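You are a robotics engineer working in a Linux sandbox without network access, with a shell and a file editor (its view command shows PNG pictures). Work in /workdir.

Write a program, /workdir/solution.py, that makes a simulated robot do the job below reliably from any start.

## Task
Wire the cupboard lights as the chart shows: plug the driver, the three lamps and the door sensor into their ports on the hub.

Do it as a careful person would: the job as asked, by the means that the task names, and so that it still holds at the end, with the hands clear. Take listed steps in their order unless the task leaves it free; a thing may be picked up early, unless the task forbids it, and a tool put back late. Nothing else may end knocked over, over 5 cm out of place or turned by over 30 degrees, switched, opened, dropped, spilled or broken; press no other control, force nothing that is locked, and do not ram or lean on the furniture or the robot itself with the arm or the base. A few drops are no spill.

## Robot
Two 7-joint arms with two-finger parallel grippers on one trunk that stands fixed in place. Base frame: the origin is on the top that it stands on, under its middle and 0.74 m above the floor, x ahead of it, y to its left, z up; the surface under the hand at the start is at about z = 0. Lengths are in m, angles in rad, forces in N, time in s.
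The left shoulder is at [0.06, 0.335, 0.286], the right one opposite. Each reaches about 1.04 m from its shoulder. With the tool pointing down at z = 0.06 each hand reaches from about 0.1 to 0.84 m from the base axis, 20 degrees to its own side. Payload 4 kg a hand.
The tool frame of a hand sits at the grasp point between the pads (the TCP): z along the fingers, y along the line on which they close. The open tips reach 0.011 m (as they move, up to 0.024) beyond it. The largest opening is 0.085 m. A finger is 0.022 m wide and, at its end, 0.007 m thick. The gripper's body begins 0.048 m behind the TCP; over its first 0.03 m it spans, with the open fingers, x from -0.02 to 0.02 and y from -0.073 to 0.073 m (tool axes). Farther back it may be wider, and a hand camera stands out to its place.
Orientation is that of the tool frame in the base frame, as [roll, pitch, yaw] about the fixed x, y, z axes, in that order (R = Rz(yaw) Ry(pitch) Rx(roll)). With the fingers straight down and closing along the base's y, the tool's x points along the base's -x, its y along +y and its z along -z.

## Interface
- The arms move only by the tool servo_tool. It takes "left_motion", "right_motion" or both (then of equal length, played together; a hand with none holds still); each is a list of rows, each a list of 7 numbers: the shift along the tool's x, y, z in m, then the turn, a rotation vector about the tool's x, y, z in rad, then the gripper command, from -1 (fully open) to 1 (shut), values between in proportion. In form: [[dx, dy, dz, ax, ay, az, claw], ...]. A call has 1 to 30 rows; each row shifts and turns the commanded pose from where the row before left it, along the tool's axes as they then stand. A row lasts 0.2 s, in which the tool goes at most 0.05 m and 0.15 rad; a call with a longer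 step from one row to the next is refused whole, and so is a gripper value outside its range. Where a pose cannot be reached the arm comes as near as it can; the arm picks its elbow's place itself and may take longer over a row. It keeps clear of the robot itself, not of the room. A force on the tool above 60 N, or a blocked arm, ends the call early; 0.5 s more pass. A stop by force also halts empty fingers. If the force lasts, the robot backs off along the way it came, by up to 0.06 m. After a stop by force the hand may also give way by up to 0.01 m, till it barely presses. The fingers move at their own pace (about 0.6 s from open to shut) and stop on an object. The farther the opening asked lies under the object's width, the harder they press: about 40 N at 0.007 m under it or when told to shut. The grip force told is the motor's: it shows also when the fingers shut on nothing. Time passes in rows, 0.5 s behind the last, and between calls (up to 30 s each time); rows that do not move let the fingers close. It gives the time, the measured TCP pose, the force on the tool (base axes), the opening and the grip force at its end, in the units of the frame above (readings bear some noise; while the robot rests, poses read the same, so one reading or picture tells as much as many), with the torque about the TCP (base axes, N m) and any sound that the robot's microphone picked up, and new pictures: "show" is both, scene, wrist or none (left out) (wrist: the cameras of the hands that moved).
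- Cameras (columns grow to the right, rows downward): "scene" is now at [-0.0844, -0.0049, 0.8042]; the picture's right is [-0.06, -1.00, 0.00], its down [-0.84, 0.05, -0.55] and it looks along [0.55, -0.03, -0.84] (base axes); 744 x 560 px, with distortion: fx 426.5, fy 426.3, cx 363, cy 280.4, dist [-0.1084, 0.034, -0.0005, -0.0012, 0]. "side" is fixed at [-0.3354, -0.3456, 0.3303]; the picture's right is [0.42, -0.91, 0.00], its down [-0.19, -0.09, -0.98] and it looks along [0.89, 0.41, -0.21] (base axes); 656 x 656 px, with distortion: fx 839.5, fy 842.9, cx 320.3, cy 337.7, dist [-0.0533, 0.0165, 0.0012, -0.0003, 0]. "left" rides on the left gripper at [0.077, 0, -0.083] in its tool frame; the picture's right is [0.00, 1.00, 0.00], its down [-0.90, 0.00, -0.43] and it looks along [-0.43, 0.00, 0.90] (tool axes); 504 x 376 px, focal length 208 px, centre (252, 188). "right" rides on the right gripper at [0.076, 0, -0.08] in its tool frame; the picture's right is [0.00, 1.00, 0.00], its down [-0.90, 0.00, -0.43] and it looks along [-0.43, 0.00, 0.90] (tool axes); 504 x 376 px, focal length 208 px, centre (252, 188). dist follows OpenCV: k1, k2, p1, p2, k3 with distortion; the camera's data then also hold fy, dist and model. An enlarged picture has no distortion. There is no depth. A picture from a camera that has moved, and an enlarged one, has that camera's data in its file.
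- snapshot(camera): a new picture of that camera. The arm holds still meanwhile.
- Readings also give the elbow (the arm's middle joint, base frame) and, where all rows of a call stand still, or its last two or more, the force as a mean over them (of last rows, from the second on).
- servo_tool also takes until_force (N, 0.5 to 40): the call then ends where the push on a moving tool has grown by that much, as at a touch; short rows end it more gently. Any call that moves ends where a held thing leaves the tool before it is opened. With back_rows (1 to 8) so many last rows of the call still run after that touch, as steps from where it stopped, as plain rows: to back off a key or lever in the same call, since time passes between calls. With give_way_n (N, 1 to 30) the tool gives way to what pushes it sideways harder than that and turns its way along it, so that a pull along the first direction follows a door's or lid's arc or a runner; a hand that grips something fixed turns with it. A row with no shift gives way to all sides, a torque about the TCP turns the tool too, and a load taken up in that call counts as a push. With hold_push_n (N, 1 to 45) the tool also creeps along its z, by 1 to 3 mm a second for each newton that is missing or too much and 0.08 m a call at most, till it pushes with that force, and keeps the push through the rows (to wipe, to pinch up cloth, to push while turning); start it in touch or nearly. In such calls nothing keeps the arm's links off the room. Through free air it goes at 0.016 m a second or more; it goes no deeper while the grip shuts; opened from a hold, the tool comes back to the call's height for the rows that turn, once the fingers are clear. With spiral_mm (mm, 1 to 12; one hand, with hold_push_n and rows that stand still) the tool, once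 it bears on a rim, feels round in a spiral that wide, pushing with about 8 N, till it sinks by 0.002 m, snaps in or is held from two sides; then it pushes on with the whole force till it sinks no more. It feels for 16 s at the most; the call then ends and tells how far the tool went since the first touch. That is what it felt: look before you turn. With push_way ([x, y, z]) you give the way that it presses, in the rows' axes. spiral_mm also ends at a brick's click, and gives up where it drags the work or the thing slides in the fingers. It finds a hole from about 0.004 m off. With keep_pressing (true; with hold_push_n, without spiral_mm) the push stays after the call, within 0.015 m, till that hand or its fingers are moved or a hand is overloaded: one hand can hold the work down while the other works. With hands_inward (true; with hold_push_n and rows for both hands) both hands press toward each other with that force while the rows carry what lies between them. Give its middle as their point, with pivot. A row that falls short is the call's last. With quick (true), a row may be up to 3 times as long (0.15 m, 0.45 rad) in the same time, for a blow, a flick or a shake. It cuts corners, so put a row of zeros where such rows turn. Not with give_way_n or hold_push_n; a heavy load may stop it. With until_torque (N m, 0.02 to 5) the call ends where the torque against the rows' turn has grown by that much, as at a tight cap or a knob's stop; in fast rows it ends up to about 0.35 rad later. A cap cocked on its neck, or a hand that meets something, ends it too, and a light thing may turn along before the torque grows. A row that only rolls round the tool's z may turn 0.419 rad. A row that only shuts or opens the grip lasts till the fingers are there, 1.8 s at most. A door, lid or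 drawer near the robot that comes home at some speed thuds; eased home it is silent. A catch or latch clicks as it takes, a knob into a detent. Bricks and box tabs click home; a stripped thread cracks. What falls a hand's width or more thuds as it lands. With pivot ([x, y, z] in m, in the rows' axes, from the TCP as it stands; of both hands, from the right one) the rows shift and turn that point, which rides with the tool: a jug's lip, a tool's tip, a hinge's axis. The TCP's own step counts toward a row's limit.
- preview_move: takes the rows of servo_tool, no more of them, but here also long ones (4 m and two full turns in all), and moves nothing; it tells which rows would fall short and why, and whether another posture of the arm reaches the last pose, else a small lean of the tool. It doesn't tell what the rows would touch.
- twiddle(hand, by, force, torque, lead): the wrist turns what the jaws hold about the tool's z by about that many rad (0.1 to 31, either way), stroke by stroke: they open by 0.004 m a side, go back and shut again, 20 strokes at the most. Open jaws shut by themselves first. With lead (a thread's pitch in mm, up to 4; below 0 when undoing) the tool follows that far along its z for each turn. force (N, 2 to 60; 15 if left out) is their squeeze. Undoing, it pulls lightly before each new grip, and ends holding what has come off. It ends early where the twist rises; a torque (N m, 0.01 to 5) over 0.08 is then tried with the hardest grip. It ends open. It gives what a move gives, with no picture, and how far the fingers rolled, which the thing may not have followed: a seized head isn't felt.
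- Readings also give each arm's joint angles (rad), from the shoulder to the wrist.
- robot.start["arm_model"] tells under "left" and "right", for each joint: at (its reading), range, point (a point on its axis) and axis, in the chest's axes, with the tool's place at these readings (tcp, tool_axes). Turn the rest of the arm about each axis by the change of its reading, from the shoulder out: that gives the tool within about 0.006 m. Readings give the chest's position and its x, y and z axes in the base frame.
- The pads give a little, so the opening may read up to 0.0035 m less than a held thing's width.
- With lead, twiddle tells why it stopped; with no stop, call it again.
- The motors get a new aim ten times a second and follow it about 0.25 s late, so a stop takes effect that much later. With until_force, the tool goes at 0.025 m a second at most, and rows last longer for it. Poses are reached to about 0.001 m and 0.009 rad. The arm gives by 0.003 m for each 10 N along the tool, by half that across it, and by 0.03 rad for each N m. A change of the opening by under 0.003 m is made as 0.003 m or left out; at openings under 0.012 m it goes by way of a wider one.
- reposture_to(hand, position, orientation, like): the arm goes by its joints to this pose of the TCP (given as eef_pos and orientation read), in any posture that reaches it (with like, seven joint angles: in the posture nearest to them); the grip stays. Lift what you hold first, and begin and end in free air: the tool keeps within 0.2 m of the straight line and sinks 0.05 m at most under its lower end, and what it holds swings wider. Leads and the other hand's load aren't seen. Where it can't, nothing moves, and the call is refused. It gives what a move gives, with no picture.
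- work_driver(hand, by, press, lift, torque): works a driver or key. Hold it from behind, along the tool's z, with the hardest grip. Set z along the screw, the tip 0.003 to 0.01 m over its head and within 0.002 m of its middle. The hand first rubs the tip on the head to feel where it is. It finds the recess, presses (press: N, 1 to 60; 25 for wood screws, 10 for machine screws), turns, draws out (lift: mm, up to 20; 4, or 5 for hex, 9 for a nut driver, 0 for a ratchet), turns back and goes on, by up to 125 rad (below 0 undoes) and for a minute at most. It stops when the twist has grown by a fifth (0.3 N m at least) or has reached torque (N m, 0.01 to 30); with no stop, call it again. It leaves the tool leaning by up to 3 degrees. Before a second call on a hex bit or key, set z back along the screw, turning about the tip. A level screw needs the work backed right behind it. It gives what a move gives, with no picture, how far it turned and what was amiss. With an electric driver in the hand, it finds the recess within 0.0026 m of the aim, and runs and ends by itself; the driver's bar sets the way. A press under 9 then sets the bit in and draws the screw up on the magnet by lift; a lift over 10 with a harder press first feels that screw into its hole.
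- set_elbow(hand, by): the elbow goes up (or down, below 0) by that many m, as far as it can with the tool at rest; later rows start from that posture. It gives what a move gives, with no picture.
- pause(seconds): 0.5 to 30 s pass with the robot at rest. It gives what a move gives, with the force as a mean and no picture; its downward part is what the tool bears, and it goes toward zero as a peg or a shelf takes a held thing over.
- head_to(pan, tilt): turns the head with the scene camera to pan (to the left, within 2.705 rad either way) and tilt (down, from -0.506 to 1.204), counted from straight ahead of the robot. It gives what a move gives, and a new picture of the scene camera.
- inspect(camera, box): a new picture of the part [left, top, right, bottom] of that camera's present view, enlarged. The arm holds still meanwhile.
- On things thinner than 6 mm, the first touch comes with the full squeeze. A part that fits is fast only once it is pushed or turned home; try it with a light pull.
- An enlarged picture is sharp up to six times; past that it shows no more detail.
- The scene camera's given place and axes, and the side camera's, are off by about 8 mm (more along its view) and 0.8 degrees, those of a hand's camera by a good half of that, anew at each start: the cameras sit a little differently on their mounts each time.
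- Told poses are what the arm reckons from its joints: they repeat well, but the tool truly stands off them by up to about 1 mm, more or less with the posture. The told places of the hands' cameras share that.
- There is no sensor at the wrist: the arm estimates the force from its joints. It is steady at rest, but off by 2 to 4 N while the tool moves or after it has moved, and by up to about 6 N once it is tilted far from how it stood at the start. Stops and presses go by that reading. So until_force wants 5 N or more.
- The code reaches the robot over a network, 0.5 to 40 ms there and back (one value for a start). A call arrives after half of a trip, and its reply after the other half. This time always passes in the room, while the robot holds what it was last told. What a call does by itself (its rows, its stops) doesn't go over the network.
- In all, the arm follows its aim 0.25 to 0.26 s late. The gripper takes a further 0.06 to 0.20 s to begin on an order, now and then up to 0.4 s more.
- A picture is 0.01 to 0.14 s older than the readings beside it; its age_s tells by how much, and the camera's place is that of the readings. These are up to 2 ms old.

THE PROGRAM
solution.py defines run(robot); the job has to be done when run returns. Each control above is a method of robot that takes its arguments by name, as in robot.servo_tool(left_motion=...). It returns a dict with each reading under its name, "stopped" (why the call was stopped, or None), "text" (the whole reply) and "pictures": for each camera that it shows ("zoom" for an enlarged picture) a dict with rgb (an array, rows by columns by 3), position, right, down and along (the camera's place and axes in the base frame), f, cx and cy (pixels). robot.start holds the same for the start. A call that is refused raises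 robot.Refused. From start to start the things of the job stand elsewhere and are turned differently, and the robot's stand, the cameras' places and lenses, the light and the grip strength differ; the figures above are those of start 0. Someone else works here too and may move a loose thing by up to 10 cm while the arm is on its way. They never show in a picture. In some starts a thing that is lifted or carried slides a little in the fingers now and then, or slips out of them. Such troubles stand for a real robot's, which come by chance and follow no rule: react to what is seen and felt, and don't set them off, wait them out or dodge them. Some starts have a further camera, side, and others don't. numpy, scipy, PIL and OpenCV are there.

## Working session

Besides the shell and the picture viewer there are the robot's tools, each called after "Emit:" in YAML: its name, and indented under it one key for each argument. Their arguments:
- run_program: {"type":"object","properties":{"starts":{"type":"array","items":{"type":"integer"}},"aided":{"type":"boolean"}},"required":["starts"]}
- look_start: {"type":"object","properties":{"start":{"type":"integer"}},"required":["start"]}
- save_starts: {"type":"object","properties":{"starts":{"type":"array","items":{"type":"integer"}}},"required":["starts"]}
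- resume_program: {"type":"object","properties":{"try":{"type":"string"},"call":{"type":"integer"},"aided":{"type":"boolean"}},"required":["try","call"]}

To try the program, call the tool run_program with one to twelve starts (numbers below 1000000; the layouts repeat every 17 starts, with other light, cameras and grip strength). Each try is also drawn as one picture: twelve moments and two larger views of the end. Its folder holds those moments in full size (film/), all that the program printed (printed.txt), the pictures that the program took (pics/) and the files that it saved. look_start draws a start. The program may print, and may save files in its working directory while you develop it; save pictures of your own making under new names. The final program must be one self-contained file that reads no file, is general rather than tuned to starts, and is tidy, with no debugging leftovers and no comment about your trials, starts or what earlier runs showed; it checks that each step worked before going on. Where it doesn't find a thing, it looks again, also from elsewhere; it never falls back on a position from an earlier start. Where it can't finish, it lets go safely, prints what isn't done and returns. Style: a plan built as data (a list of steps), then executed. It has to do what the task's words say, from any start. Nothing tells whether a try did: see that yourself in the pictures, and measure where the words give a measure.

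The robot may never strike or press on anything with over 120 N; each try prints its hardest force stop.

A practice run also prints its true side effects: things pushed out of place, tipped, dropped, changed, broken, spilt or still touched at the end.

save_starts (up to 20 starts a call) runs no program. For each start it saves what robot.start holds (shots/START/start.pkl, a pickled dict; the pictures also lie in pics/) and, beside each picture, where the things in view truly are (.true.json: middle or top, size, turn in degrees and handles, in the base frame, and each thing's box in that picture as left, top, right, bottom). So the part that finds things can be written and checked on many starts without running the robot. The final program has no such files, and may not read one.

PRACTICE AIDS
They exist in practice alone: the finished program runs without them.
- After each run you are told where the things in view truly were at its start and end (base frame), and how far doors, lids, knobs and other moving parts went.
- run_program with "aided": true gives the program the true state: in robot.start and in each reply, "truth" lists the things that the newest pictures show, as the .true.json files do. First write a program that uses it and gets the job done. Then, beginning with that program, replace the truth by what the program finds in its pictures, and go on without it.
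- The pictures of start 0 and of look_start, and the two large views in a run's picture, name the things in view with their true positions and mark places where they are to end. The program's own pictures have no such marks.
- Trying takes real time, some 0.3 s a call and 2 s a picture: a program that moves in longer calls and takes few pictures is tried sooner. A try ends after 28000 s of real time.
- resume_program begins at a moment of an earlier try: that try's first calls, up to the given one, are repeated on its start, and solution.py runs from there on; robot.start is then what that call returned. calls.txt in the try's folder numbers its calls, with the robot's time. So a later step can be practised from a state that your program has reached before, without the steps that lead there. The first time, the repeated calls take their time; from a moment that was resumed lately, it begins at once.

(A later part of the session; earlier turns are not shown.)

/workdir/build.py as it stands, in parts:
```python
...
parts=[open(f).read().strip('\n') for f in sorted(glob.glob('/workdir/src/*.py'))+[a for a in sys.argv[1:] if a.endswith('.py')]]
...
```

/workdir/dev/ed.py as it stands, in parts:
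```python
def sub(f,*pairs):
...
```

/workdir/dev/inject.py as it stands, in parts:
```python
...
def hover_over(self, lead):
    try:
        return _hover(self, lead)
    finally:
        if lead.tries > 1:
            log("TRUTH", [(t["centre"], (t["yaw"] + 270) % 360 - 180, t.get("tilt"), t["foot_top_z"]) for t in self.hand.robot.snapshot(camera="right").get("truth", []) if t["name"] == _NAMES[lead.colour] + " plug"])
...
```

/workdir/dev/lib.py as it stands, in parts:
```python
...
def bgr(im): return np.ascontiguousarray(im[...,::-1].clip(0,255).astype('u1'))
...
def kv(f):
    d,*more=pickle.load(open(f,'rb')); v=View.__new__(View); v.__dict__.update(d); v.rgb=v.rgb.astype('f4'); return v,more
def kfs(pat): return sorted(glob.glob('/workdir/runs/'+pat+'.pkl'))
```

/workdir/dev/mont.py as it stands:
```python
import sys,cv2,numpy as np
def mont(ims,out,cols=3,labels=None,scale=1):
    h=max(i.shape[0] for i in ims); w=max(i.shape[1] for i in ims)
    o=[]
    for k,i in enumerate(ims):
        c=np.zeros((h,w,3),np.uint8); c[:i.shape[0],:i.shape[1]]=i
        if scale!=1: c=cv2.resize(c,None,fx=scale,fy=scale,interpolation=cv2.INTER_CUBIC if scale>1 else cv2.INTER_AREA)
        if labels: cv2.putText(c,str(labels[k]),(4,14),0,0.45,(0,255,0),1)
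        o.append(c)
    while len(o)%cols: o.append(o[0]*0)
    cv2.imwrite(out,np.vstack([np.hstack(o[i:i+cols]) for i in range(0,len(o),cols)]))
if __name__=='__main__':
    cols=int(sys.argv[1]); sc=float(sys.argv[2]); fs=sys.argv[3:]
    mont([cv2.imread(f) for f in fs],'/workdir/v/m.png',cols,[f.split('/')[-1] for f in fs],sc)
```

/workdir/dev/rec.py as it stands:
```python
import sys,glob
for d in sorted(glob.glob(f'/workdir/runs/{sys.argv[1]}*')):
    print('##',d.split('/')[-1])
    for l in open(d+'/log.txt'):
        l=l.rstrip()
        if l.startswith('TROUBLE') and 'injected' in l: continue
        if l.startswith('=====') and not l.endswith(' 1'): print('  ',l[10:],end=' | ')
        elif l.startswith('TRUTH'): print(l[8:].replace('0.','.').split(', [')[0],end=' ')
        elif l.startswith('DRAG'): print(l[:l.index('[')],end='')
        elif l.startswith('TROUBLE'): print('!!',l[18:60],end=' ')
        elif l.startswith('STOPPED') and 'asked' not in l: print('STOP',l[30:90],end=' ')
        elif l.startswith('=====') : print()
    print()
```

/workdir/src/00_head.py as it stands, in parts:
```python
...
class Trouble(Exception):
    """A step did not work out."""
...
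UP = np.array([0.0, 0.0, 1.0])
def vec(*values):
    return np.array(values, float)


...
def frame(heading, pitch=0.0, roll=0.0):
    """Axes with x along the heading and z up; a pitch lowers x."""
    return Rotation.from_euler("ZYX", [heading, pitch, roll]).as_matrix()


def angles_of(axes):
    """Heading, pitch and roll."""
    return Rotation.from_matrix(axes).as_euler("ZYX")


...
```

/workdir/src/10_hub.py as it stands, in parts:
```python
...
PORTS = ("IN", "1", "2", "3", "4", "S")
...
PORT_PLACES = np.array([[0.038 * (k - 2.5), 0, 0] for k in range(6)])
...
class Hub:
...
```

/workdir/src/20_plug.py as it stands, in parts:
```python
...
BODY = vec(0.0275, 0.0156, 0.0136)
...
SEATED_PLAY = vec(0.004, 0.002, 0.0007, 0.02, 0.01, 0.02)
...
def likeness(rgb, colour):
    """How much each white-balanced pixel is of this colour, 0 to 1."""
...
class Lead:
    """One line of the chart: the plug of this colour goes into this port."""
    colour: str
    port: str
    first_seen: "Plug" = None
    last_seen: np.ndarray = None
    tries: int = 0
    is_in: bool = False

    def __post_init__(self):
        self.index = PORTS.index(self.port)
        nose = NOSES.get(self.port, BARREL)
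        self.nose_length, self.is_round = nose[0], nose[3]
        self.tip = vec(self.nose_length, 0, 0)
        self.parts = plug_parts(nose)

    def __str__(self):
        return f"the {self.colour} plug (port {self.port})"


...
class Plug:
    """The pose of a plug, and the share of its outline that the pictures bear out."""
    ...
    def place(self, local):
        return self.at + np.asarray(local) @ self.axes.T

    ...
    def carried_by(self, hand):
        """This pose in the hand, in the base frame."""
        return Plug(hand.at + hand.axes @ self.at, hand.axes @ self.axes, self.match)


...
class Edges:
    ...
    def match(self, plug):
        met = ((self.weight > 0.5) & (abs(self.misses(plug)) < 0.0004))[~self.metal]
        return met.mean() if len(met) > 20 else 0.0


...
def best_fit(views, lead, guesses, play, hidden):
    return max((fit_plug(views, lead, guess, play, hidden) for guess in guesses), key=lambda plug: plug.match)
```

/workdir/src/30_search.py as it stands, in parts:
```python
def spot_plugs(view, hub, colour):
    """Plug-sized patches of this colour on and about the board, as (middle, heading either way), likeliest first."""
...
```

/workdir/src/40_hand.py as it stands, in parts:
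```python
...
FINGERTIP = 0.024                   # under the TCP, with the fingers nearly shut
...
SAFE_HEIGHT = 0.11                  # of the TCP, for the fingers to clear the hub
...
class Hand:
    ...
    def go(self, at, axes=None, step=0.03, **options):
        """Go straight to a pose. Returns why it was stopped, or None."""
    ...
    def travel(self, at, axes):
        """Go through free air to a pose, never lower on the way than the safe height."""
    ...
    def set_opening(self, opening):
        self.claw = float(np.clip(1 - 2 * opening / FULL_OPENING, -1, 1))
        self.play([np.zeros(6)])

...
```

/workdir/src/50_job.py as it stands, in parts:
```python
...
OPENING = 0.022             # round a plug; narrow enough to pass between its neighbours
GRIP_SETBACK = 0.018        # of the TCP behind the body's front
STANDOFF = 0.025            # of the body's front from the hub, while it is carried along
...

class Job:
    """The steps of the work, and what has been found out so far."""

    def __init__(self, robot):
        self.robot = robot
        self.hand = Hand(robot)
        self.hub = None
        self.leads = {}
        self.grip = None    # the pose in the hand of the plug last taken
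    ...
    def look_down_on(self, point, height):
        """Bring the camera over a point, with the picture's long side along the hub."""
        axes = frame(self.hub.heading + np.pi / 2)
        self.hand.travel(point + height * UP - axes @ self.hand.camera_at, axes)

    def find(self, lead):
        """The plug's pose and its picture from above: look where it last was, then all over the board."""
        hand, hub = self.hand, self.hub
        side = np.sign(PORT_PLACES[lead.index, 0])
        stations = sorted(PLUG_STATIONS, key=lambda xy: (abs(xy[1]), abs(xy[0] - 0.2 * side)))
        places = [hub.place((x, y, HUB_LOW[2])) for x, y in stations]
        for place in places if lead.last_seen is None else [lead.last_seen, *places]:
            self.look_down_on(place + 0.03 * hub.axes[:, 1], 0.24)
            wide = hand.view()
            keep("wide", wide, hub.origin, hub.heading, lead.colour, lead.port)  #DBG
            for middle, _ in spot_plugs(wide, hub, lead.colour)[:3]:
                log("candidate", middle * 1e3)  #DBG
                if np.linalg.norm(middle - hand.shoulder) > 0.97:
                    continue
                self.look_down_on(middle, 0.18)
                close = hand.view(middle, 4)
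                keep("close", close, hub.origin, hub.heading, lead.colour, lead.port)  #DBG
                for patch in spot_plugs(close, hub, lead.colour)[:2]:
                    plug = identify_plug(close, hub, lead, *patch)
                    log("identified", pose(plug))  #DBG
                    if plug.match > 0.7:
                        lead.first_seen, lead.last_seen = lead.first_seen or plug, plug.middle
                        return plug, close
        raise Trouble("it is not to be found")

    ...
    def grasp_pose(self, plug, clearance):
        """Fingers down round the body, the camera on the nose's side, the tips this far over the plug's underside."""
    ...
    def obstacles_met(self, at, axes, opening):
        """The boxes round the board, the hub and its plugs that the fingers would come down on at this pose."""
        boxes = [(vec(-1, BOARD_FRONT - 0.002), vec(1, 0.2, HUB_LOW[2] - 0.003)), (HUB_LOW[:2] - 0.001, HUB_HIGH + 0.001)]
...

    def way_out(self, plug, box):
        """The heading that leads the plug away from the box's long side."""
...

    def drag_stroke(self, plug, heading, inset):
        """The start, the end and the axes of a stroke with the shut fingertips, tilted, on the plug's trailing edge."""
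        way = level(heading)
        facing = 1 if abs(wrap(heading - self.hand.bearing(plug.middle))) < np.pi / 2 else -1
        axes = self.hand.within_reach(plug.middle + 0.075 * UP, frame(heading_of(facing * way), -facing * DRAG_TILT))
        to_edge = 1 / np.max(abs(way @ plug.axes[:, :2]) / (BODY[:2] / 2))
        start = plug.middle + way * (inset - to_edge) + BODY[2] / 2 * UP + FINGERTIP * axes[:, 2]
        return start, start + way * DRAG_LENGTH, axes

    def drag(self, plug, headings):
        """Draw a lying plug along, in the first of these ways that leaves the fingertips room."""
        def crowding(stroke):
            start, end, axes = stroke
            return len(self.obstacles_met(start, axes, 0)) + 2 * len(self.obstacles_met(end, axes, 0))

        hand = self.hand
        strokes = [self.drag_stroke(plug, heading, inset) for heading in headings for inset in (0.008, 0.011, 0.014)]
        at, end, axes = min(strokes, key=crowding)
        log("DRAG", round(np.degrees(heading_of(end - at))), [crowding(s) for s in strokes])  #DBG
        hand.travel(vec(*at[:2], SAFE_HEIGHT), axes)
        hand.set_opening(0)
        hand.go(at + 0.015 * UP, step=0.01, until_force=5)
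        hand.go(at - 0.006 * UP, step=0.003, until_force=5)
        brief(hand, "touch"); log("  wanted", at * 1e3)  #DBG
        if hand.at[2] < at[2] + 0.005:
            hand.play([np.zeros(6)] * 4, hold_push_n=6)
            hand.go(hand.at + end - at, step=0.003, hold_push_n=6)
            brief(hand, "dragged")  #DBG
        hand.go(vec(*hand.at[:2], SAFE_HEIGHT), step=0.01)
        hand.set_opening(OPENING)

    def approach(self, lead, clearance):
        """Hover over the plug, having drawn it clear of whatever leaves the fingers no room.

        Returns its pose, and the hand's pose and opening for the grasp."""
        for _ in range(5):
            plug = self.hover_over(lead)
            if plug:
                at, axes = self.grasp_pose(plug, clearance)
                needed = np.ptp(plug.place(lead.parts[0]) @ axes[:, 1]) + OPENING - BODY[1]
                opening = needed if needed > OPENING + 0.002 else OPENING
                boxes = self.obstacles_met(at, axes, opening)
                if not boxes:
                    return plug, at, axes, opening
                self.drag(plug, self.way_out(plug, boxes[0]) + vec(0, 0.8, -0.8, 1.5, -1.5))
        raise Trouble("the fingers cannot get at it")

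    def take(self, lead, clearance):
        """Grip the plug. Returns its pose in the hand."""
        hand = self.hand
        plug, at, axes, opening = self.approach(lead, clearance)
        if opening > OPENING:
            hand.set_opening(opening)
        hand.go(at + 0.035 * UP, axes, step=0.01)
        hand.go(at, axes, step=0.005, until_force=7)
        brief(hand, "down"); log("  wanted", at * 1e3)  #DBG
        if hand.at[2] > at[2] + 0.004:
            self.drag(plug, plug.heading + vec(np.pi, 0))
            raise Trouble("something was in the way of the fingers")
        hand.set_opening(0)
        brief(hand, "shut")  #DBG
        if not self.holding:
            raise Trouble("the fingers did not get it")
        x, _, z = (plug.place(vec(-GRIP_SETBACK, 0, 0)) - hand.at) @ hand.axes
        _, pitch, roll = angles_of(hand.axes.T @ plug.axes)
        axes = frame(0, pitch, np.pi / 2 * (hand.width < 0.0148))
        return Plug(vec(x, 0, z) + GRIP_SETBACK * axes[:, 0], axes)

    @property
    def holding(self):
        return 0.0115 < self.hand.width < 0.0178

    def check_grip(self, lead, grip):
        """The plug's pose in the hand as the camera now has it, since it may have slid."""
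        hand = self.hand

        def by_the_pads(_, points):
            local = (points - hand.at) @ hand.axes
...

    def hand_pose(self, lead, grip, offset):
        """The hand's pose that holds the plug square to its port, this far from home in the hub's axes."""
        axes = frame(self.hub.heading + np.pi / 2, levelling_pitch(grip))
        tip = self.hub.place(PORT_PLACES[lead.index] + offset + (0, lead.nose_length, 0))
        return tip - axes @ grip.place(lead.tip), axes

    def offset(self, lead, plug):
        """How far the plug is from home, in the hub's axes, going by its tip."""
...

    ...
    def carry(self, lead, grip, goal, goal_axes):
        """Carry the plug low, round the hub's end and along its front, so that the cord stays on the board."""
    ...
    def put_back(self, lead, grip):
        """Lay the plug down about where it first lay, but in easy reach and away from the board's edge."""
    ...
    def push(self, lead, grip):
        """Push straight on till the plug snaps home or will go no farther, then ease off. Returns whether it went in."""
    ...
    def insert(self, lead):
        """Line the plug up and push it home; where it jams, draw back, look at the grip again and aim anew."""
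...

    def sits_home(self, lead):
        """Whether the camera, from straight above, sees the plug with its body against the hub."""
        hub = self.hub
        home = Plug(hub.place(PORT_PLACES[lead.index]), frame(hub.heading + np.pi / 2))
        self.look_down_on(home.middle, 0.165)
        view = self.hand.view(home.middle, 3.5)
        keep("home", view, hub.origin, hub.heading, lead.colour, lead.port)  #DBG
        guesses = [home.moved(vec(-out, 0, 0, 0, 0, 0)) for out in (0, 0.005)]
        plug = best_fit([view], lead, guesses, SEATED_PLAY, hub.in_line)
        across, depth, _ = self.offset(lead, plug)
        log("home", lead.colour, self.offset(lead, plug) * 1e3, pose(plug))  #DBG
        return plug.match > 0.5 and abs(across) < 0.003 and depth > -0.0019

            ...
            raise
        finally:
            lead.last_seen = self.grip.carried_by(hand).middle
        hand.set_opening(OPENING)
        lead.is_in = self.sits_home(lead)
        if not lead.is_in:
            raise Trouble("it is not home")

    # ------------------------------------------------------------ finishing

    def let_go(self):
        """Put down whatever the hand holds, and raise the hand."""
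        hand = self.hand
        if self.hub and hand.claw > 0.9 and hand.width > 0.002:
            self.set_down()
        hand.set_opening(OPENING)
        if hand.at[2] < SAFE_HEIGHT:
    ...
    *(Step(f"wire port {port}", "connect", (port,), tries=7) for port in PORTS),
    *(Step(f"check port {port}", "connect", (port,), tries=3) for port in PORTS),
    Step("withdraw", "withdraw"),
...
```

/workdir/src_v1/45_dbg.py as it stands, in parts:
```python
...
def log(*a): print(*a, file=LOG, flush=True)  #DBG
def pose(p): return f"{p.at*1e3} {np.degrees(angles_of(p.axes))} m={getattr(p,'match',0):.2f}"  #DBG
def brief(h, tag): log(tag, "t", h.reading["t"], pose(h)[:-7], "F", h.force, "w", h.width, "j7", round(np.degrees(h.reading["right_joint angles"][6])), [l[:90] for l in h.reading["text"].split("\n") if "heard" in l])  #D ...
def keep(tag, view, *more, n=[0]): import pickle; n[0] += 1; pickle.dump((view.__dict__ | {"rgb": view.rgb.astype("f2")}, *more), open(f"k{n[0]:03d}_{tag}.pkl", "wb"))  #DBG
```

```bash
cd /workdir && python dev/rec.py 017
```

```text
## 017_start1

   black plug (port IN) 2 | [.332, -.102, .025], 53.0, 90 
   red plug (port 1) 2 | [.35, -.11, .027], 65.0, 90 DRAG 0 [.362, -.11, .027], 61.0, 90 DRAG 86 [.358, -.105, .026], 65.0, 90 DRAG 46 [.359, -.104, .026], 63.0, 90 DRAG 0 [.359, -.104, .026], 62.0, 90 DRAG 0 !! 1 the fingers cannot get at it    red plug (port 1) 3 | [.362, -.107, .026], 6.0, 90 DRAG 0 [.369, -.11, .026], 57.0, 89 DRAG 0 [.372, -.111, .026], 56.0, 89 DRAG 0 [.376, -.114, .026], 53.0, 88 DRAG 0 [.377, -.115, .026], 52.0, 88 
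   yellow plug (port 3) 2 | [.519, -.114, .026], 9.0, 90 
   blue plug (port 4) 2 | [.509, -.107, .027], 119.0, 83 
   green plug (port S) 2 | [.529, -.11, .025], 124.0, 90    black plug (port IN) 3 | [.336, -.087, .036], 96.0, 94 !!  IN it is not to be found    black plug (port IN) 4 | [.336, -.087, .036], 96.0, 94 !!  IN it is not to be found    black plug (port IN) 5 | [.336, -.087, .036], 96.0, 94 !!  IN it is not to be found 
## 017_start2

   black plug (port IN) 2 | [.308, -.096, .025], 65.0, 90 
   red plug (port 1) 2 | [.34, -.117, .045], 38.0, 104 DRAG 0 [.352, -.125, .03], 25.0, 81 DRAG 0 [.355, -.124, .026], 31.0, 87 DRAG -46 [.355, -.125, .026], 3.0, 85 DRAG -46 [.343, -.14, .01], 13.0, 71 DRAG -90 !! 1 the fingers cannot get at it    red plug (port 1) 3 | [.337, -.144, .01], 11.0, 78 DRAG -90 [.34, -.158, .009], 3.0, 78 
   yellow plug (port 3) 2 | [.538, -.11, .026], 17.0, 90 
   blue plug (port 4) 2 | [.712, -.106, .025], -9.0, 90 !! 4 the fingers did not get it    blue plug (port 4) 3 | [.711, -.105, .025], -1.0, 90 !! 4 the fingers did not get it    blue plug (port 4) 4 | [.713, -.103, .025], -1.0, 90 !! 4 the fingers did not get it    blue plug (port 4) 5 | [.714, -.102, .025], -1.0, 90 !! 4 the fingers did not get it    blue plug (port 4) 6 | [.715, -.1, .025], -9.0, 90 
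   green plug (port S) 2 | [.608, -.084, .028], 126.0, 91 
## 017_start3

   black plug (port IN) 2 | [.227, -.096, .025], 58.0, 90 
   red plug (port 1) 2 | [.347, -.12, .027], 61.0, 90 DRAG -86 [.351, -.127, .027], 53.0, 90 DRAG -46 [.341, -.144, .01], 35.0, 90 DRAG -90 [.34, -.144, .01], 33.0, 90 DRAG -90 [.34, -.144, .01], 33.0, 90 DRAG -90 !! 1 the fingers cannot get at it    red plug (port 1) 3 | [.338, -.144, .01], 32.0, 90 DRAG -90 [.335, -.144, .011], 31.0, 90 DRAG -90 [.332, -.144, .01], 29.0, 90 DRAG -90 [.33, -.144, .01], 27.0, 90 DRAG -90 [.329, -.143, .01], 26.0, 90 DRAG -90 !! 1 the fingers cannot get at it    red plug (port 1) 4 | [.328, -.143, .01], 26.0, 90 DRAG -90 [.328, -.143, .01], 26.0, 90 DRAG -90 [.327, -.143, .01], 25.0, 90 DRAG -90 [.326, -.143, .01], 25.0, 90 DRAG -90 [.326, -.143, .01], 25.0, 90 DRAG -90 !! 1 the fingers cannot get at it    red plug (port 1) 5 | [.325, -.143, .01], 24.0, 90 DRAG -90 [.325, -.143, .01], 25.0, 90 DRAG -90 [.324, -.143, .01], 23.0, 90 DRAG -90 [.324, -.143, .01], 23.0, 90 DRAG -90 [.324, -.143, .01], 23.0, 90 DRAG -90 !! 1 the fingers cannot get at it    red plug (port 1) 6 | [.324, -.143, .01], 23.0, 90 DRAG -90 [.324, -.143, .01], 23.0, 90 DRAG -90 [.323, -.143, .01], 23.0, 90 DRAG -90 [.323, -.143, .01], 23.0, 90 DRAG -90 [.323, -.143, .01], 23.0, 90 DRAG -90 !! 1 the fingers cannot get at it    red plug (port 1) 7 | [.323, -.143, .01], 22.0, 90 DRAG -90 [.323, -.143, .01], 22.0, 90 DRAG -90 [.323, -.143, .01], 22.0, 90 DRAG -90 [.323, -.143, .01], 22.0, 90 DRAG -90 [.322, -.143, .01], 22.0, 90 DRAG -90 !! 1 the fingers cannot get at it 
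   yellow plug (port 3) 2 | [.536, -.114, .026], 19.0, 90 
   blue plug (port 4) 2 | [.677, -.106, .025], -43.0, 90 
   green plug (port S) 2 | [.585, -.095, .025], 133.0, 90    red plug (port 1) 8 | [.322, -.143, .01], 22.0, 90 DRAG -90 [.322, -.143, .01], 22.0, 90 DRAG -90 [.322, -.143, .01], 22.0, 90 DRAG -90 [.322, -.143, .01], 21.0, 90 DRAG -90 [.321, -.143, .01], 22.0, 90 DRAG -90 !!  1 the fingers cannot get at it    red plug (port 1) 9 | [.321, -.143, .01], 21.0, 90 DRAG -90 [.321, -.143, .01], 21.0, 90 DRAG -90 [.321, -.143, .01], 21.0, 90 DRAG -90 [.321, -.143, .01], 22.0, 90 DRAG -90 [.321, -.143, .01], 22.0, 90 DRAG -90 !!  1 the fingers cannot get at it    red plug (port 1) 10 | [.321, -.143, .01], 22.0, 90 DRAG -90 [.32, -.143, .01], 22.0, 90 DRAG -90 [.32, -.143, .01], 21.0, 90 DRAG -90 [.32, -.143, .01], 22.0, 90 DRAG -90 [.32, -.143, .01], 21.0, 90 DRAG -90 !!  1 the fingers cannot get at it 
## 017_start4

   black plug (port IN) 2 | [.287, -.092, .025], 63.0, 90 
   red plug (port 1) 2 | [.306, -.103, .027], 48.0, 90 DRAG -180 [.296, -.103, .026], 43.0, 90 
   yellow plug (port 3) 2 | [.567, -.114, .026], 23.0, 90 
   blue plug (port 4) 2 | [.645, -.056, .026], -38.0, 90 
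   green plug (port S) 2 | [.634, -.099, .025], 138.0, 90 
```

```bash
cd /workdir && for s in 1 2 3; do echo s$s; grep -E "^home (black|red)" runs/017_start$s/log.txt | grep -v "m=0.00" | awk '!seen[$0]++' | cut -c1-100 | head -6; done; echo; sed -n '/red plug (port 1) 3/,/yellow/p' runs/017_start1/log.txt | grep -E "push|eased|grip|shut" | tail -12 | cut -c1-150; echo; sed -n '/blue plug (port 4) 2/,/port 4) 4/p' runs/017_start2/log.txt | grep -E "hover|down|wanted|shut" | cut -c1-130; echo;  sed -n '/red plug (port 1) 3/,/port 1) 4/p' runs/017_start3/log.txt | grep -E "hover|touch|wanted|dragged|DRAG" | head -10| cut -c1-130; ls runs/017_start1/*.pkl | tail -32 | head -12 | tr '\n' ' '
python - <<'E'
import glob,re,numpy as np
R=[]
for f in glob.glob('/workdir/runs/0[01][892]_*/log.txt'):
    for l in open(f):
        m=re.match(r'home (\w+) \[(.*?)\] \[(.*?)\] \[(.*?)\] m=(\S+)',l)
        if m and float(m.group(5))>.5: R.append([*map(float,m.group(2).split()),*map(float,m.group(4).split()),float(m.group(5))])
R=np.array(R); print(len(R)); np.set_printoptions(precision=2,suppress=True); print(np.percentile(R,[0,2,50,98,100],axis=0))
E
```

```text
s1
home black [17.3 -2.  16.3] [347.8 -76.4  52. ] [ 62.   -5.6 -22.3] m=0.18
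home black [0.  0.2 0.2] [334.7 -75.2  36.9] [89.9  0.1 -0.8] m=1.00
home red [-3.4  0.1  0.2] [368.5 -75.3  36.8] [85.4 -0.1 -0.8] m=0.08
home red [-0.3  0.1  0.5] [372.4 -75.3  36.7] [90.2 -2.3 -0.6] m=1.00
home black [-0.8 -2.6 -0.9] [334.8 -78.   35.3] [95.8 -3.  -0.6] m=0.99
home black [-0.9 -2.3 -0.7] [334.7 -77.7  35.5] [95.8 -3.2 -0.8] m=0.99
s2
home black [-4.6 -7.8  0.1] [330.  -83.5  36.6] [90.5 -0.  -0.1] m=0.02
home black [-0.  -0.2 -0. ] [334.6 -75.9  36.5] [90.  -0.  -0.6] m=1.00
home red [-0.2  0.3  0.4] [372.4 -75.3  36.9] [90.3 -0.3  0. ] m=1.00
home black [-0.3 -0.6 -0.2] [333.9 -76.3  35.9] [88.  -3.1 -0.3] m=1.00
home red [0.2 0.8 0.4] [372.8 -74.9  36.9] [90.3 -0.2  0.6] m=1.00
s3
home black [0.  0.3 0.1] [335.7 -74.8  36.1] [90.   0.  -1.3] m=0.99
home black [ 0.1 -0.7 -0.2] [335.5 -75.8  35.2] [87.6 -4.  -0.4] m=1.00

   push [  0.7 -10.4  -0.3] [0.8 0.1 1. ] 
   push [ 0.  -9.2 -0.7] [-1.1 -1.1  1. ] 
   push [-0.  -7.8 -0.8] [-2.6 -5.2  1.9] 
   push [-0.  -7.4 -0.8] [-2.6 -5.9  2.1] 
   push [-0.2 -6.6 -0.8] [-2.5 -8.3  2. ] 
   push [ 0.  -6.1 -0.7] [-3.1 -9.7  3.3] 
   push [ 0.  -5.8 -0.7] [ -2.9 -10.9   3.7] 
   push [-0.1 -5.2 -0.5] [ -2.8 -11.9   4.5] 
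   push [-0.2 -4.8 -0.6] [ -2.1 -13.2   4.9] 
   push [-0.  -4.3 -0.6] [ -2.4 -14.8   5.1] 
   push [ 0.1 -0.7 -0.5] [ -1.5 -13.8   6. ] snap
eased t 371.4 [372.8 -95.   56.6] [90.  -1.3  0. ] F [-1.3 -2.7 -0.9] w 0.016 j7 36 []

hover [ 721.  -107.7   24.5] [-9.  -0.   0.1] m=0.93
down t 424.5 [ 703.1 -105.2   45.9] [-8.8  0.   0. ] F [ 1.4 -0.1  0.4] w 0.0221 j7 -32 []
  wanted [ 703.2 -104.9   46. ]
shut t 430.0 [ 703.1 -105.2   46.1] [-8.8  0.   0. ] F [ 1.4 -0.1  0.9] w 0.0192 j7 -32 []
hover [ 720.3 -106.3   25. ] [-10.1  -0.    0.1] m=0.93
down t 449.3 [ 702.1 -103.2   44.8] [-10.    0.2   0.3] F [ 1.8 -0.6  1.6] w 0.0221 j7 -34 []
  wanted [ 702.6 -103.1   45. ]
shut t 454.9 [ 702.1 -103.1   45.1] [-10.5   0.2   0.3] F [ 1.4 -0.5  2.3] w 0.0187 j7 -35 []

hover [ 345.6 -139.4    7. ] [32.2  1.6 34. ] m=0.97
DRAG -90 [0, 0, 0, 0, 0, 0, 2, 1, 0, 0, 0, 0, 0, 0, 0]
touch t 257.4 [ 334.3 -138.3   44.2] [90.1 11.3  0.2] F [-1.3 -0.1  4.1] w 0.0 j7 12 []
  wanted [ 333.9 -138.9   37.7]
hover [ 342.  -139.5    6.8] [30.6  1.6 44.1] m=1.00
DRAG -90 [1, 0, 0, 1, 0, 0, 2, 1, 0, 0, 0, 0, 0, 0, 0]
touch t 277.5 [ 330.1 -140.    44.7] [90.2 11.3 -0.3] F [-1.   1.6  3.5] w 0.0 j7 12 []
  wanted [ 330.2 -140.3   37.5]
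hover [ 339.9 -139.4    6.8] [29.   1.8 32.6] m=0.97
DRAG -90 [0, 0, 0, 0, 0, 0, 2, 2, 0, 0, 0, 0, 0, 0, 0]
runs/017_start1/k102_wide.pkl runs/017_start1/k103_wide.pkl runs/017_start1/k104_wide.pkl runs/017_start1/k105_wide.pkl runs/017_start1/k106_wide.pkl runs/017_start1/k107_wide.pkl runs/017_start1/k108_wide.pkl runs/017_start1/k109_wide.pkl runs/017_start1/k110_home.pkl runs/017_start1/k111_wide.pkl runs/017_start1/k112_close.pkl runs/017_start1/k113_close.pkl 280
[[-1.7  -1.   -1.6  88.5  -5.1  -2.6   0.92]
 [-0.83 -0.74 -0.94 88.8  -2.84 -1.9   0.98]
 [ 0.2   0.3   2.   89.9  -0.35 -0.2   1.  ]
 [ 1.14  1.    4.6  90.5   0.2   1.64  1.  ]
 [ 1.4   1.9   5.2  90.7   0.6   2.4   1.  ]]
```

```bash
cd /workdir && cat > dev/t7.py <<'E'
from lib import *
ims=[]
for n in sys.argv[1:]:
    f=kfs(n+'*')[0]; v,(o,hd,c,p)=kv(f); hub=Hub(o,hd); lead=Lead(c,p)
    sp=spot_plugs(v,hub,c); print(f[-16:],[(m*1e3,round(np.degrees(h))) for m,h in sp])
    im=bgr(v.rgb*170); ims.append(im); ims.append(bgr(np.dstack([likeness(v.rgb,c)]*3)*255))
mont(ims,'/workdir/v/a.png',2,scale=1)
E
python dev/t7.py 017_start1/k111 017_start1/k110
```

```text
t1/k111_wide.pkl [(array([338.01, -95.55,  24.43]), -90), (array([476.01, -89.51,  24.43]), -90)]
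t1/k110_home.pkl [(array([346.22, -94.55,  24.43]), 0)]
```

View /workdir/v/a.png

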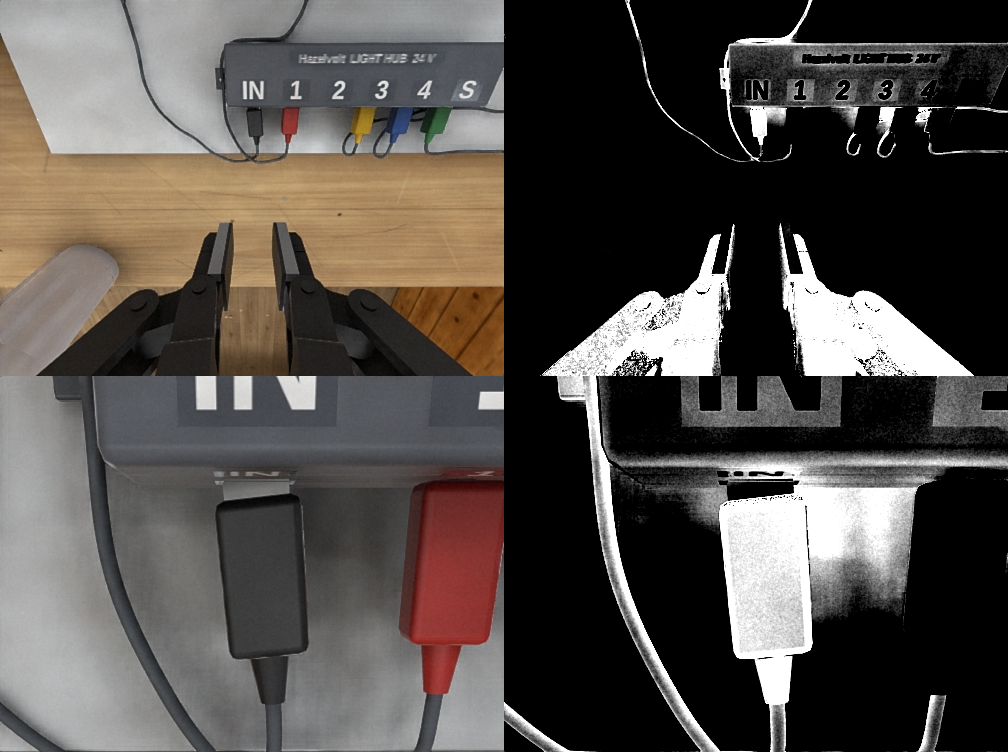

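```bash
cd /workdir && python - <<'E'
import sys; sys.path.insert(0,'dev')
from ed import sub
sub('20_plug.py',
("    is_in: bool = False\n","    is_in: bool = False\n    in_doubt: bool = False      # whether it may have been loosened since it went in\n"))
sub('50_job.py',
("            for middle, _ in spot_plugs(wide, hub, lead.colour)[:3]:","            for middle, heading in spot_plugs(wide, hub, lead.colour)[:3]:"),
("for patch in spot_plugs(close, hub, lead.colour)[:2]:","for patch in [*spot_plugs(close, hub, lead.colour)[:2], (middle, heading)]:"),
("        start = plug.middle + way * (inset - to_edge) + BODY[2] / 2 * UP + FINGERTIP * axes[:, 2]\n",
 "        to_top = abs(plug.axes[2]) @ BODY / 2\n        start = plug.middle + way * (inset - to_edge) + to_top * UP + FINGERTIP * axes[:, 2]\n"),
("        hand.go(at - 0.006 * UP, step=0.003, until_force=5)","        hand.go(at - 0.01 * UP, step=0.003, until_force=5)"),
("        if hand.at[2] < at[2] + 0.005:","        if hand.at[2] < at[2] + 0.008:"),
(("    def approach(self","    @property\n    def holding"), '''    def approach(self, lead, clearance):
        """Hover over the plug, having drawn it clear of whatever leaves the fingers no room. Returns its pose."""
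        for _ in range(5):
            plug = self.hover_over(lead)
            if plug:
                for other in self.leads.values():
                    other.in_doubt |= other.is_in and np.linalg.norm(self.seat(other).middle - plug.middle) < 0.05
                at, axes = self.grasp_pose(plug, clearance)
                boxes = self.obstacles_met(at, axes, opening_for(lead, plug, axes))
                if not boxes:
                    return plug
                self.drag(plug, self.way_out(plug, boxes[0]) + vec(0, 0.8, -0.8, 1.5, -1.5))
        raise Trouble("the fingers cannot get at it")

    def close_on(self, lead, plug, clearance):
        """Lower the fingers round the plug and shut them. Returns whether they hold it, and nothing with it."""
        hand = self.hand
        at, axes = self.grasp_pose(plug, clearance)
        if opening_for(lead, plug, axes) > OPENING:
            hand.set_opening(opening_for(lead, plug, axes))
        hand.go(at + 0.035 * UP, axes, step=0.01)
        hand.go(at, axes, step=0.005, until_force=7)
        brief(hand, "down"); log("  wanted", at * 1e3)  #DBG
        if hand.at[2] > at[2] + 0.004:
            return False
        hand.set_opening(0)
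        brief(hand, "shut")  #DBG
        x, _, z = (plug.place(vec(-GRIP_SETBACK, 0, 0)) - hand.at) @ hand.axes
        on_its_side = hand.width < (BODY[1] + BODY[2]) / 2
        axes = frame(0, angles_of(hand.axes.T @ plug.axes)[1], np.pi / 2 * on_its_side)
        self.grip = Plug(vec(x, 0, z) + GRIP_SETBACK * axes[:, 0], axes)
        return self.holding

    def take(self, lead):
        """Grip the plug where it lies; if that fails, shift it for the next try."""
        clearance = 0.003 if lead.tries % 2 else 0.0045
        plug = self.approach(lead, clearance)
        if not self.close_on(lead, plug, clearance):
            self.hand.set_opening(OPENING)
            self.drag(plug, plug.heading + vec(np.pi, 0))
            raise Trouble("the fingers did not get it")

'''),
("class Job:", '''def opening_for(lead, plug, axes):
    """The opening with which fingers that stand this way pass the plug."""
    needed = np.ptp(plug.place(lead.parts[0]) @ axes[:, 1]) + OPENING - BODY[1]
    return needed if needed > OPENING + 0.002 else OPENING


class Job:'''),
("    def hand_pose(self", '''    def seat(self, lead, depth=0.0):
        """The plug's pose when it is home, or short of it at a depth below 0."""
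        return Plug(self.hub.place(PORT_PLACES[lead.index] + (0, depth, 0)), frame(self.hub.heading + np.pi / 2))

    def hand_pose(self'''),
(("    def sits_home(self","    # ------------------------------------------------------------ finishing"), '''    def look_at_port(self, lead):
        """Note whether the plug is home, as seen from straight above. Returns its depth if it is in the port at all."""
        guesses = [self.seat(lead, depth) for depth in (0, -0.005, -0.01)]
        self.look_down_on(guesses[0].middle, 0.165)
        view = self.hand.view(guesses[0].middle, 3.5)
        keep("home", view, self.hub.origin, self.hub.heading, lead.colour, lead.port)  #DBG
        plug = best_fit([view], lead, guesses, SEATED_PLAY, self.hub.in_line)
        across, depth, _ = self.offset(lead, plug)
        log("home", lead.colour, self.offset(lead, plug) * 1e3, pose(plug))  #DBG
        in_port = plug.match > 0.5 and abs(across) < 0.003 and depth > 0.001 - lead.nose_length
        lead.is_in = in_port and depth > -0.0016
        return depth if in_port else None

    def fetch(self, lead):
        """Take the plug from where it lies and plug it in."""
        self.take(lead)
        try:
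            self.carry(lead, self.grip, *self.hand_pose(lead, self.grip, vec(0, -STANDOFF, 0)))
            self.insert(lead)
        except Trouble:
            if self.holding:
                self.put_back(lead, self.grip)
            raise
        finally:
            lead.last_seen = self.grip.carried_by(self.hand).middle

    def press_home(self, lead, depth):
        """Grip a plug that is in its port already, and push it."""
        plug = self.seat(lead, min(depth, 0))
        at, axes = self.grasp_pose(plug, 0.003)
        self.hand.travel(vec(*at[:2], SAFE_HEIGHT), axes)
        if not self.close_on(lead, plug, 0.003):
            raise Trouble("the fingers did not get it")
        if not self.push(lead, self.grip):
            self.insert(lead)

    def connect(self, port):
        """Plug in the lead that the chart gives for this port, if it gives one and it is not surely home."""
        lead = self.leads.get(port)
        if lead is None:
            return
        depth = self.look_at_port(lead) if lead.tries else None
        if lead.is_in and not lead.in_doubt:
            return
        lead.is_in = lead.in_doubt = False
        lead.tries += 1
        log("=====", lead, lead.tries)  #DBG
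        if depth is None:
            self.fetch(lead)
        else:
            log("PRESS")  #DBG
            self.press_home(lead, depth)
        self.hand.set_opening(OPENING)
        self.look_at_port(lead)
        if not lead.is_in:
            raise Trouble("it is not home")

'''),
('(port,), tries=3) for port in PORTS),','(port,), tries=4) for port in reversed(PORTS)),'),
)
s=open('dev/rec.py').read()
s=s.replace("        elif l.startswith('DRAG')","        elif l.startswith('PRESS'): print('PRESS',end=' ')\n        elif l.endswith('snap'): print('snap',end=' ')\n        elif l.startswith('DRAG')")
open('dev/rec.py','w').write(s)
E
python build.py dev/inject.py; sed -i 's/if lead.tries > 1:/if lead.tries > 1 and "truth" in self.hand.robot.start:/' dev/inject.py; python build.py dev/inject.py
```

```text
(no output)
```

Emit:
run_program:
  starts: [1,2,3,5]
  aided: true

```text
start 1: the program ran to its end; ended at 523 s after 429 calls; force stops 0; side effects: none; picture: runs/018_start1/film.png
truly, at the start (base frame, m): driver lead middle [0.148, -0.034, 0.02]; driver plug middle [0.208, -0.101, 0.025], turned -86.0 degrees; left lamp lead middle [0.355, 0.021, 0.02]; left lamp plug middle [0.251, -0.073, 0.025], turned 177.0 degrees; middle lamp lead middle [0.649, 0.059, 0.02]; middle lamp plug middle [0.621, -0.076, 0.025], turned 176.0 degrees; right lamp lead middle [0.77, -0.018, 0.02]; right lamp plug middle [0.658, -0.057, 0.025], turned 179.0 degrees; sensor lead middle [0.925, -0.036, 0.02]; sensor plug middle [0.778, -0.084, 0.025], turned 86.0 degrees; wiring chart middle [0.47, 0.27, 0.133], turned -9.0 degrees
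truly, at the end (base frame, m): driver lead middle [0.254, -0.073, 0.022]; driver plug middle [0.335, -0.085, 0.037], turned 0.0 degrees; left lamp lead middle [0.345, -0.04, 0.026]; left lamp plug middle [0.373, -0.084, 0.037], turned 0.0 degrees; middle lamp lead middle [0.535, -0.048, 0.023]; middle lamp plug middle [0.449, -0.084, 0.037], turned 0.0 degrees; right lamp lead middle [0.62, -0.067, 0.021]; right lamp plug middle [0.487, -0.084, 0.037], turned 0.0 degrees; sensor lead middle [0.755, -0.113, 0.023]; sensor plug middle [0.525, -0.082, 0.037], turned 0.0 degrees; wiring chart middle [0.47, 0.27, 0.133], turned -9.0 degrees
The chart shows: the black plug (port IN), the red plug (port 1), the yellow plug (port 3), the blue plug (port 4), the green plug (port S)
wire port IN: injected drop
wire port 1: injected drop
wire port 1: the fingers cannot get at it
wire port 3: injected drop
wire port 4: injected drop
wire port S: injected drop
All five plugs are in their ports.

start 2: the program ran to its end; ended at 375 s after 299 calls; force stops 0; side effects: none; picture: runs/018_start2/film.png
truly, at the start (base frame, m): driver lead middle [0.131, -0.007, 0.02]; driver plug middle [0.166, -0.06, 0.025], turned -82.0 degrees; left lamp lead middle [0.352, 0.025, 0.02]; left lamp plug middle [0.258, -0.063, 0.025], turned -171.0 degrees; middle lamp lead middle [0.645, 0.067, 0.02]; middle lamp plug middle [0.621, -0.061, 0.025], turned -175.0 degrees; right lamp lead middle [0.791, -0.02, 0.02]; right lamp plug middle [0.691, -0.063, 0.025], turned 175.0 degrees; sensor lead middle [0.903, -0.052, 0.02]; sensor plug middle [0.728, -0.119, 0.025], turned 86.0 degrees; wiring chart middle [0.489, 0.292, 0.133], turned -6.0 degrees
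truly, at the end (base frame, m): driver lead middle [0.256, -0.074, 0.023]; driver plug middle [0.335, -0.085, 0.037], turned 0.0 degrees; left lamp lead middle [0.342, -0.044, 0.027]; left lamp plug middle [0.373, -0.084, 0.037], turned 0.0 degrees; middle lamp lead middle [0.535, -0.048, 0.023]; middle lamp plug middle [0.449, -0.084, 0.037], turned 0.0 degrees; right lamp lead middle [0.618, -0.068, 0.022]; right lamp plug middle [0.487, -0.084, 0.037], turned 0.0 degrees; sensor lead middle [0.756, -0.113, 0.023]; sensor plug middle [0.525, -0.082, 0.037], turned 1.0 degrees; wiring chart middle [0.489, 0.292, 0.133], turned -6.0 degrees
The chart shows: the black plug (port IN), the red plug (port 1), the yellow plug (port 3), the blue plug (port 4), the green plug (port S)
wire port IN: injected drop
wire port 1: injected drop
wire port 3: injected drop
wire port 4: injected drop
wire port S: injected drop
All five plugs are in their ports.

start 3: the program ran to its end; ended at 434 s after 343 calls; force stops 0; side effects: none; picture: runs/018_start3/film.png
truly, at the start (base frame, m): driver lead middle [0.138, -0.017, 0.02]; driver plug middle [0.188, -0.072, 0.025], turned -83.0 degrees; left lamp lead middle [0.348, 0.027, 0.02]; left lamp plug middle [0.24, -0.052, 0.025], turned 177.0 degrees; middle lamp lead middle [0.643, 0.05, 0.02]; middle lamp plug middle [0.616, -0.083, 0.025], turned -172.0 degrees; right lamp lead middle [0.783, -0.022, 0.02]; right lamp plug middle [0.668, -0.068, 0.025], turned 171.0 degrees; sensor lead middle [0.906, -0.046, 0.02]; sensor plug middle [0.741, -0.117, 0.025], turned 78.0 degrees; wiring chart middle [0.547, 0.283, 0.133], turned -2.0 degrees
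truly, at the end (base frame, m): driver lead middle [0.255, -0.073, 0.022]; driver plug middle [0.335, -0.084, 0.037], turned 0.0 degrees; left lamp lead middle [0.341, -0.044, 0.026]; left lamp plug middle [0.373, -0.084, 0.037], turned 0.0 degrees; middle lamp lead middle [0.534, -0.048, 0.023]; middle lamp plug middle [0.449, -0.084, 0.037], turned 0.0 degrees; right lamp lead middle [0.619, -0.068, 0.022]; right lamp plug middle [0.487, -0.084, 0.037], turned 0.0 degrees; sensor lead middle [0.757, -0.111, 0.024]; sensor plug middle [0.525, -0.082, 0.037], turned 1.0 degrees; wiring chart middle [0.547, 0.283, 0.133], turned -2.0 degrees
The chart shows: the black plug (port IN), the red plug (port 1), the yellow plug (port 3), the blue plug (port 4), the green plug (port S)
wire port IN: injected drop
wire port 1: injected drop
wire port 3: injected drop
wire port 4: injected drop
wire port 4: the fingers did not get it
wire port S: injected drop
All five plugs are in their ports.

start 5: the program ran to its end; ended at 408 s after 347 calls; force stops 0; side effects: none; picture: runs/018_start5/film.png
truly, at the start (base frame, m): driver lead middle [0.146, -0.021, 0.02]; driver plug middle [0.206, -0.07, 0.025], turned -80.0 degrees; left lamp lead middle [0.355, 0.022, 0.02]; left lamp plug middle [0.255, -0.07, 0.025], turned -180.0 degrees; middle lamp lead middle [0.639, 0.049, 0.02]; middle lamp plug middle [0.594, -0.079, 0.025], turned 179.0 degrees; right lamp lead middle [0.79, -0.021, 0.02]; right lamp plug middle [0.683, -0.068, 0.025], turned 170.0 degrees; sensor lead middle [0.914, -0.033, 0.02]; sensor plug middle [0.758, -0.065, 0.025], turned 85.0 degrees; wiring chart middle [0.556, 0.289, 0.133], turned -2.0 degrees
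truly, at the end (base frame, m): driver lead middle [0.254, -0.073, 0.023]; driver plug middle [0.335, -0.084, 0.037], turned 0.0 degrees; left lamp lead middle [0.344, -0.041, 0.026]; left lamp plug middle [0.373, -0.084, 0.037], turned 0.0 degrees; middle lamp lead middle [0.537, -0.047, 0.023]; middle lamp plug middle [0.449, -0.084, 0.037], turned 0.0 degrees; right lamp lead middle [0.624, -0.065, 0.022]; right lamp plug middle [0.487, -0.084, 0.037], turned 0.0 degrees; sensor lead middle [0.756, -0.112, 0.023]; sensor plug middle [0.525, -0.082, 0.037], turned 1.0 degrees; wiring chart middle [0.556, 0.289, 0.133], turned -2.0 degrees
The chart shows: the black plug (port IN), the red plug (port 1), the yellow plug (port 3), the blue plug (port 4), the green plug (port S)
wire port IN: injected drop
wire port 1: injected drop
wire port 3: injected drop
wire port 4: injected drop
wire port S: injected drop
All five plugs are in their ports.
```

```bash
cd /workdir && python dev/rec.py 018 | cut -c1-900
```

```text
## 018_start1

   black plug (port IN) 2 | [.202, -.106, .025], 8.0, 90 snap 
   red plug (port 1) 2 | [.35, -.107, .027], 64.0, 90 DRAG 0 [.36, -.107, .027], 59.0, 89 DRAG 0 [.365, -.109, .027], 57.0, 87 DRAG 0 [.369, -.111, .027], 56.0, 88 DRAG 0 [.374, -.113, .027], 54.0, 87 DRAG 0 !! 1 the fingers cannot get at it    red plug (port 1) 3 | [.38, -.115, .027], 51.0, 86 snap 
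   yellow plug (port 3) 2 | [.564, -.119, .026], 12.0, 90 snap 
   blue plug (port 4) 2 | [.596, -.12, .026], 27.0, 90 snap 
   green plug (port S) 2 | [.535, -.108, .026], 121.0, 91 snap    black plug (port IN) 3 | PRESS 
## 018_start2

   black plug (port IN) 2 | [.172, -.092, .025], 22.0, 90 snap 
   red plug (port 1) 2 | [.267, -.098, .025], -54.0, 90 snap 
   yellow plug (port 3) 2 | [.522, -.113, .026], 6.0, 90 snap 
   blue plug (port 4) 2 | [.698, -.098, .025], -42.0, 90 snap 
   green plug (port S) 2 | [.531, -.106, .026], 121.0, 93 snap 
## 018_start3

   black plug (port IN) 2 | [.305, -.104, .025], 56.0, 90 snap 
   red plug (port 1) 2 | [.243, -.072, .025], -77.0, 90 snap 
   yellow plug (port 3) 2 | [.474, -.099, .027], 101.0, 81 snap 
   blue plug (port 4) 2 | [.653, -.153, .011], -2.0, 85 DRAG -179 !! 4 the fingers did not get it    blue plug (port 4) 3 | [.649, -.151, .009], -4.0, 79 DRAG -90 [.65, -.171, .009], -6.0, 90 snap 
   green plug (port S) 2 | [.743, -.109, .025], 155.0, 90 snap 
## 018_start5

   black plug (port IN) 2 | [.339, -.104, .025], 55.0, 90 snap 
   red plug (port 1) 2 | [.316, -.115, .026], 38.0, 90 snap 
STOP t hand): the held thing left the tool; the commanded pose is    yellow plug (port 3) 2 | [.459, -.1, .027], 101.0, 82 snap 
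   blue plug (port 4) 2 | [.714, -.097, .025], 17.0, 90 snap 
   green plug (port S) 2 | [.536, -.1, .026], 127.0, 92 snap    black plug (port IN) 3 | PRESS STOP t hand): the arm was blocked; the commanded pose is now the  
```

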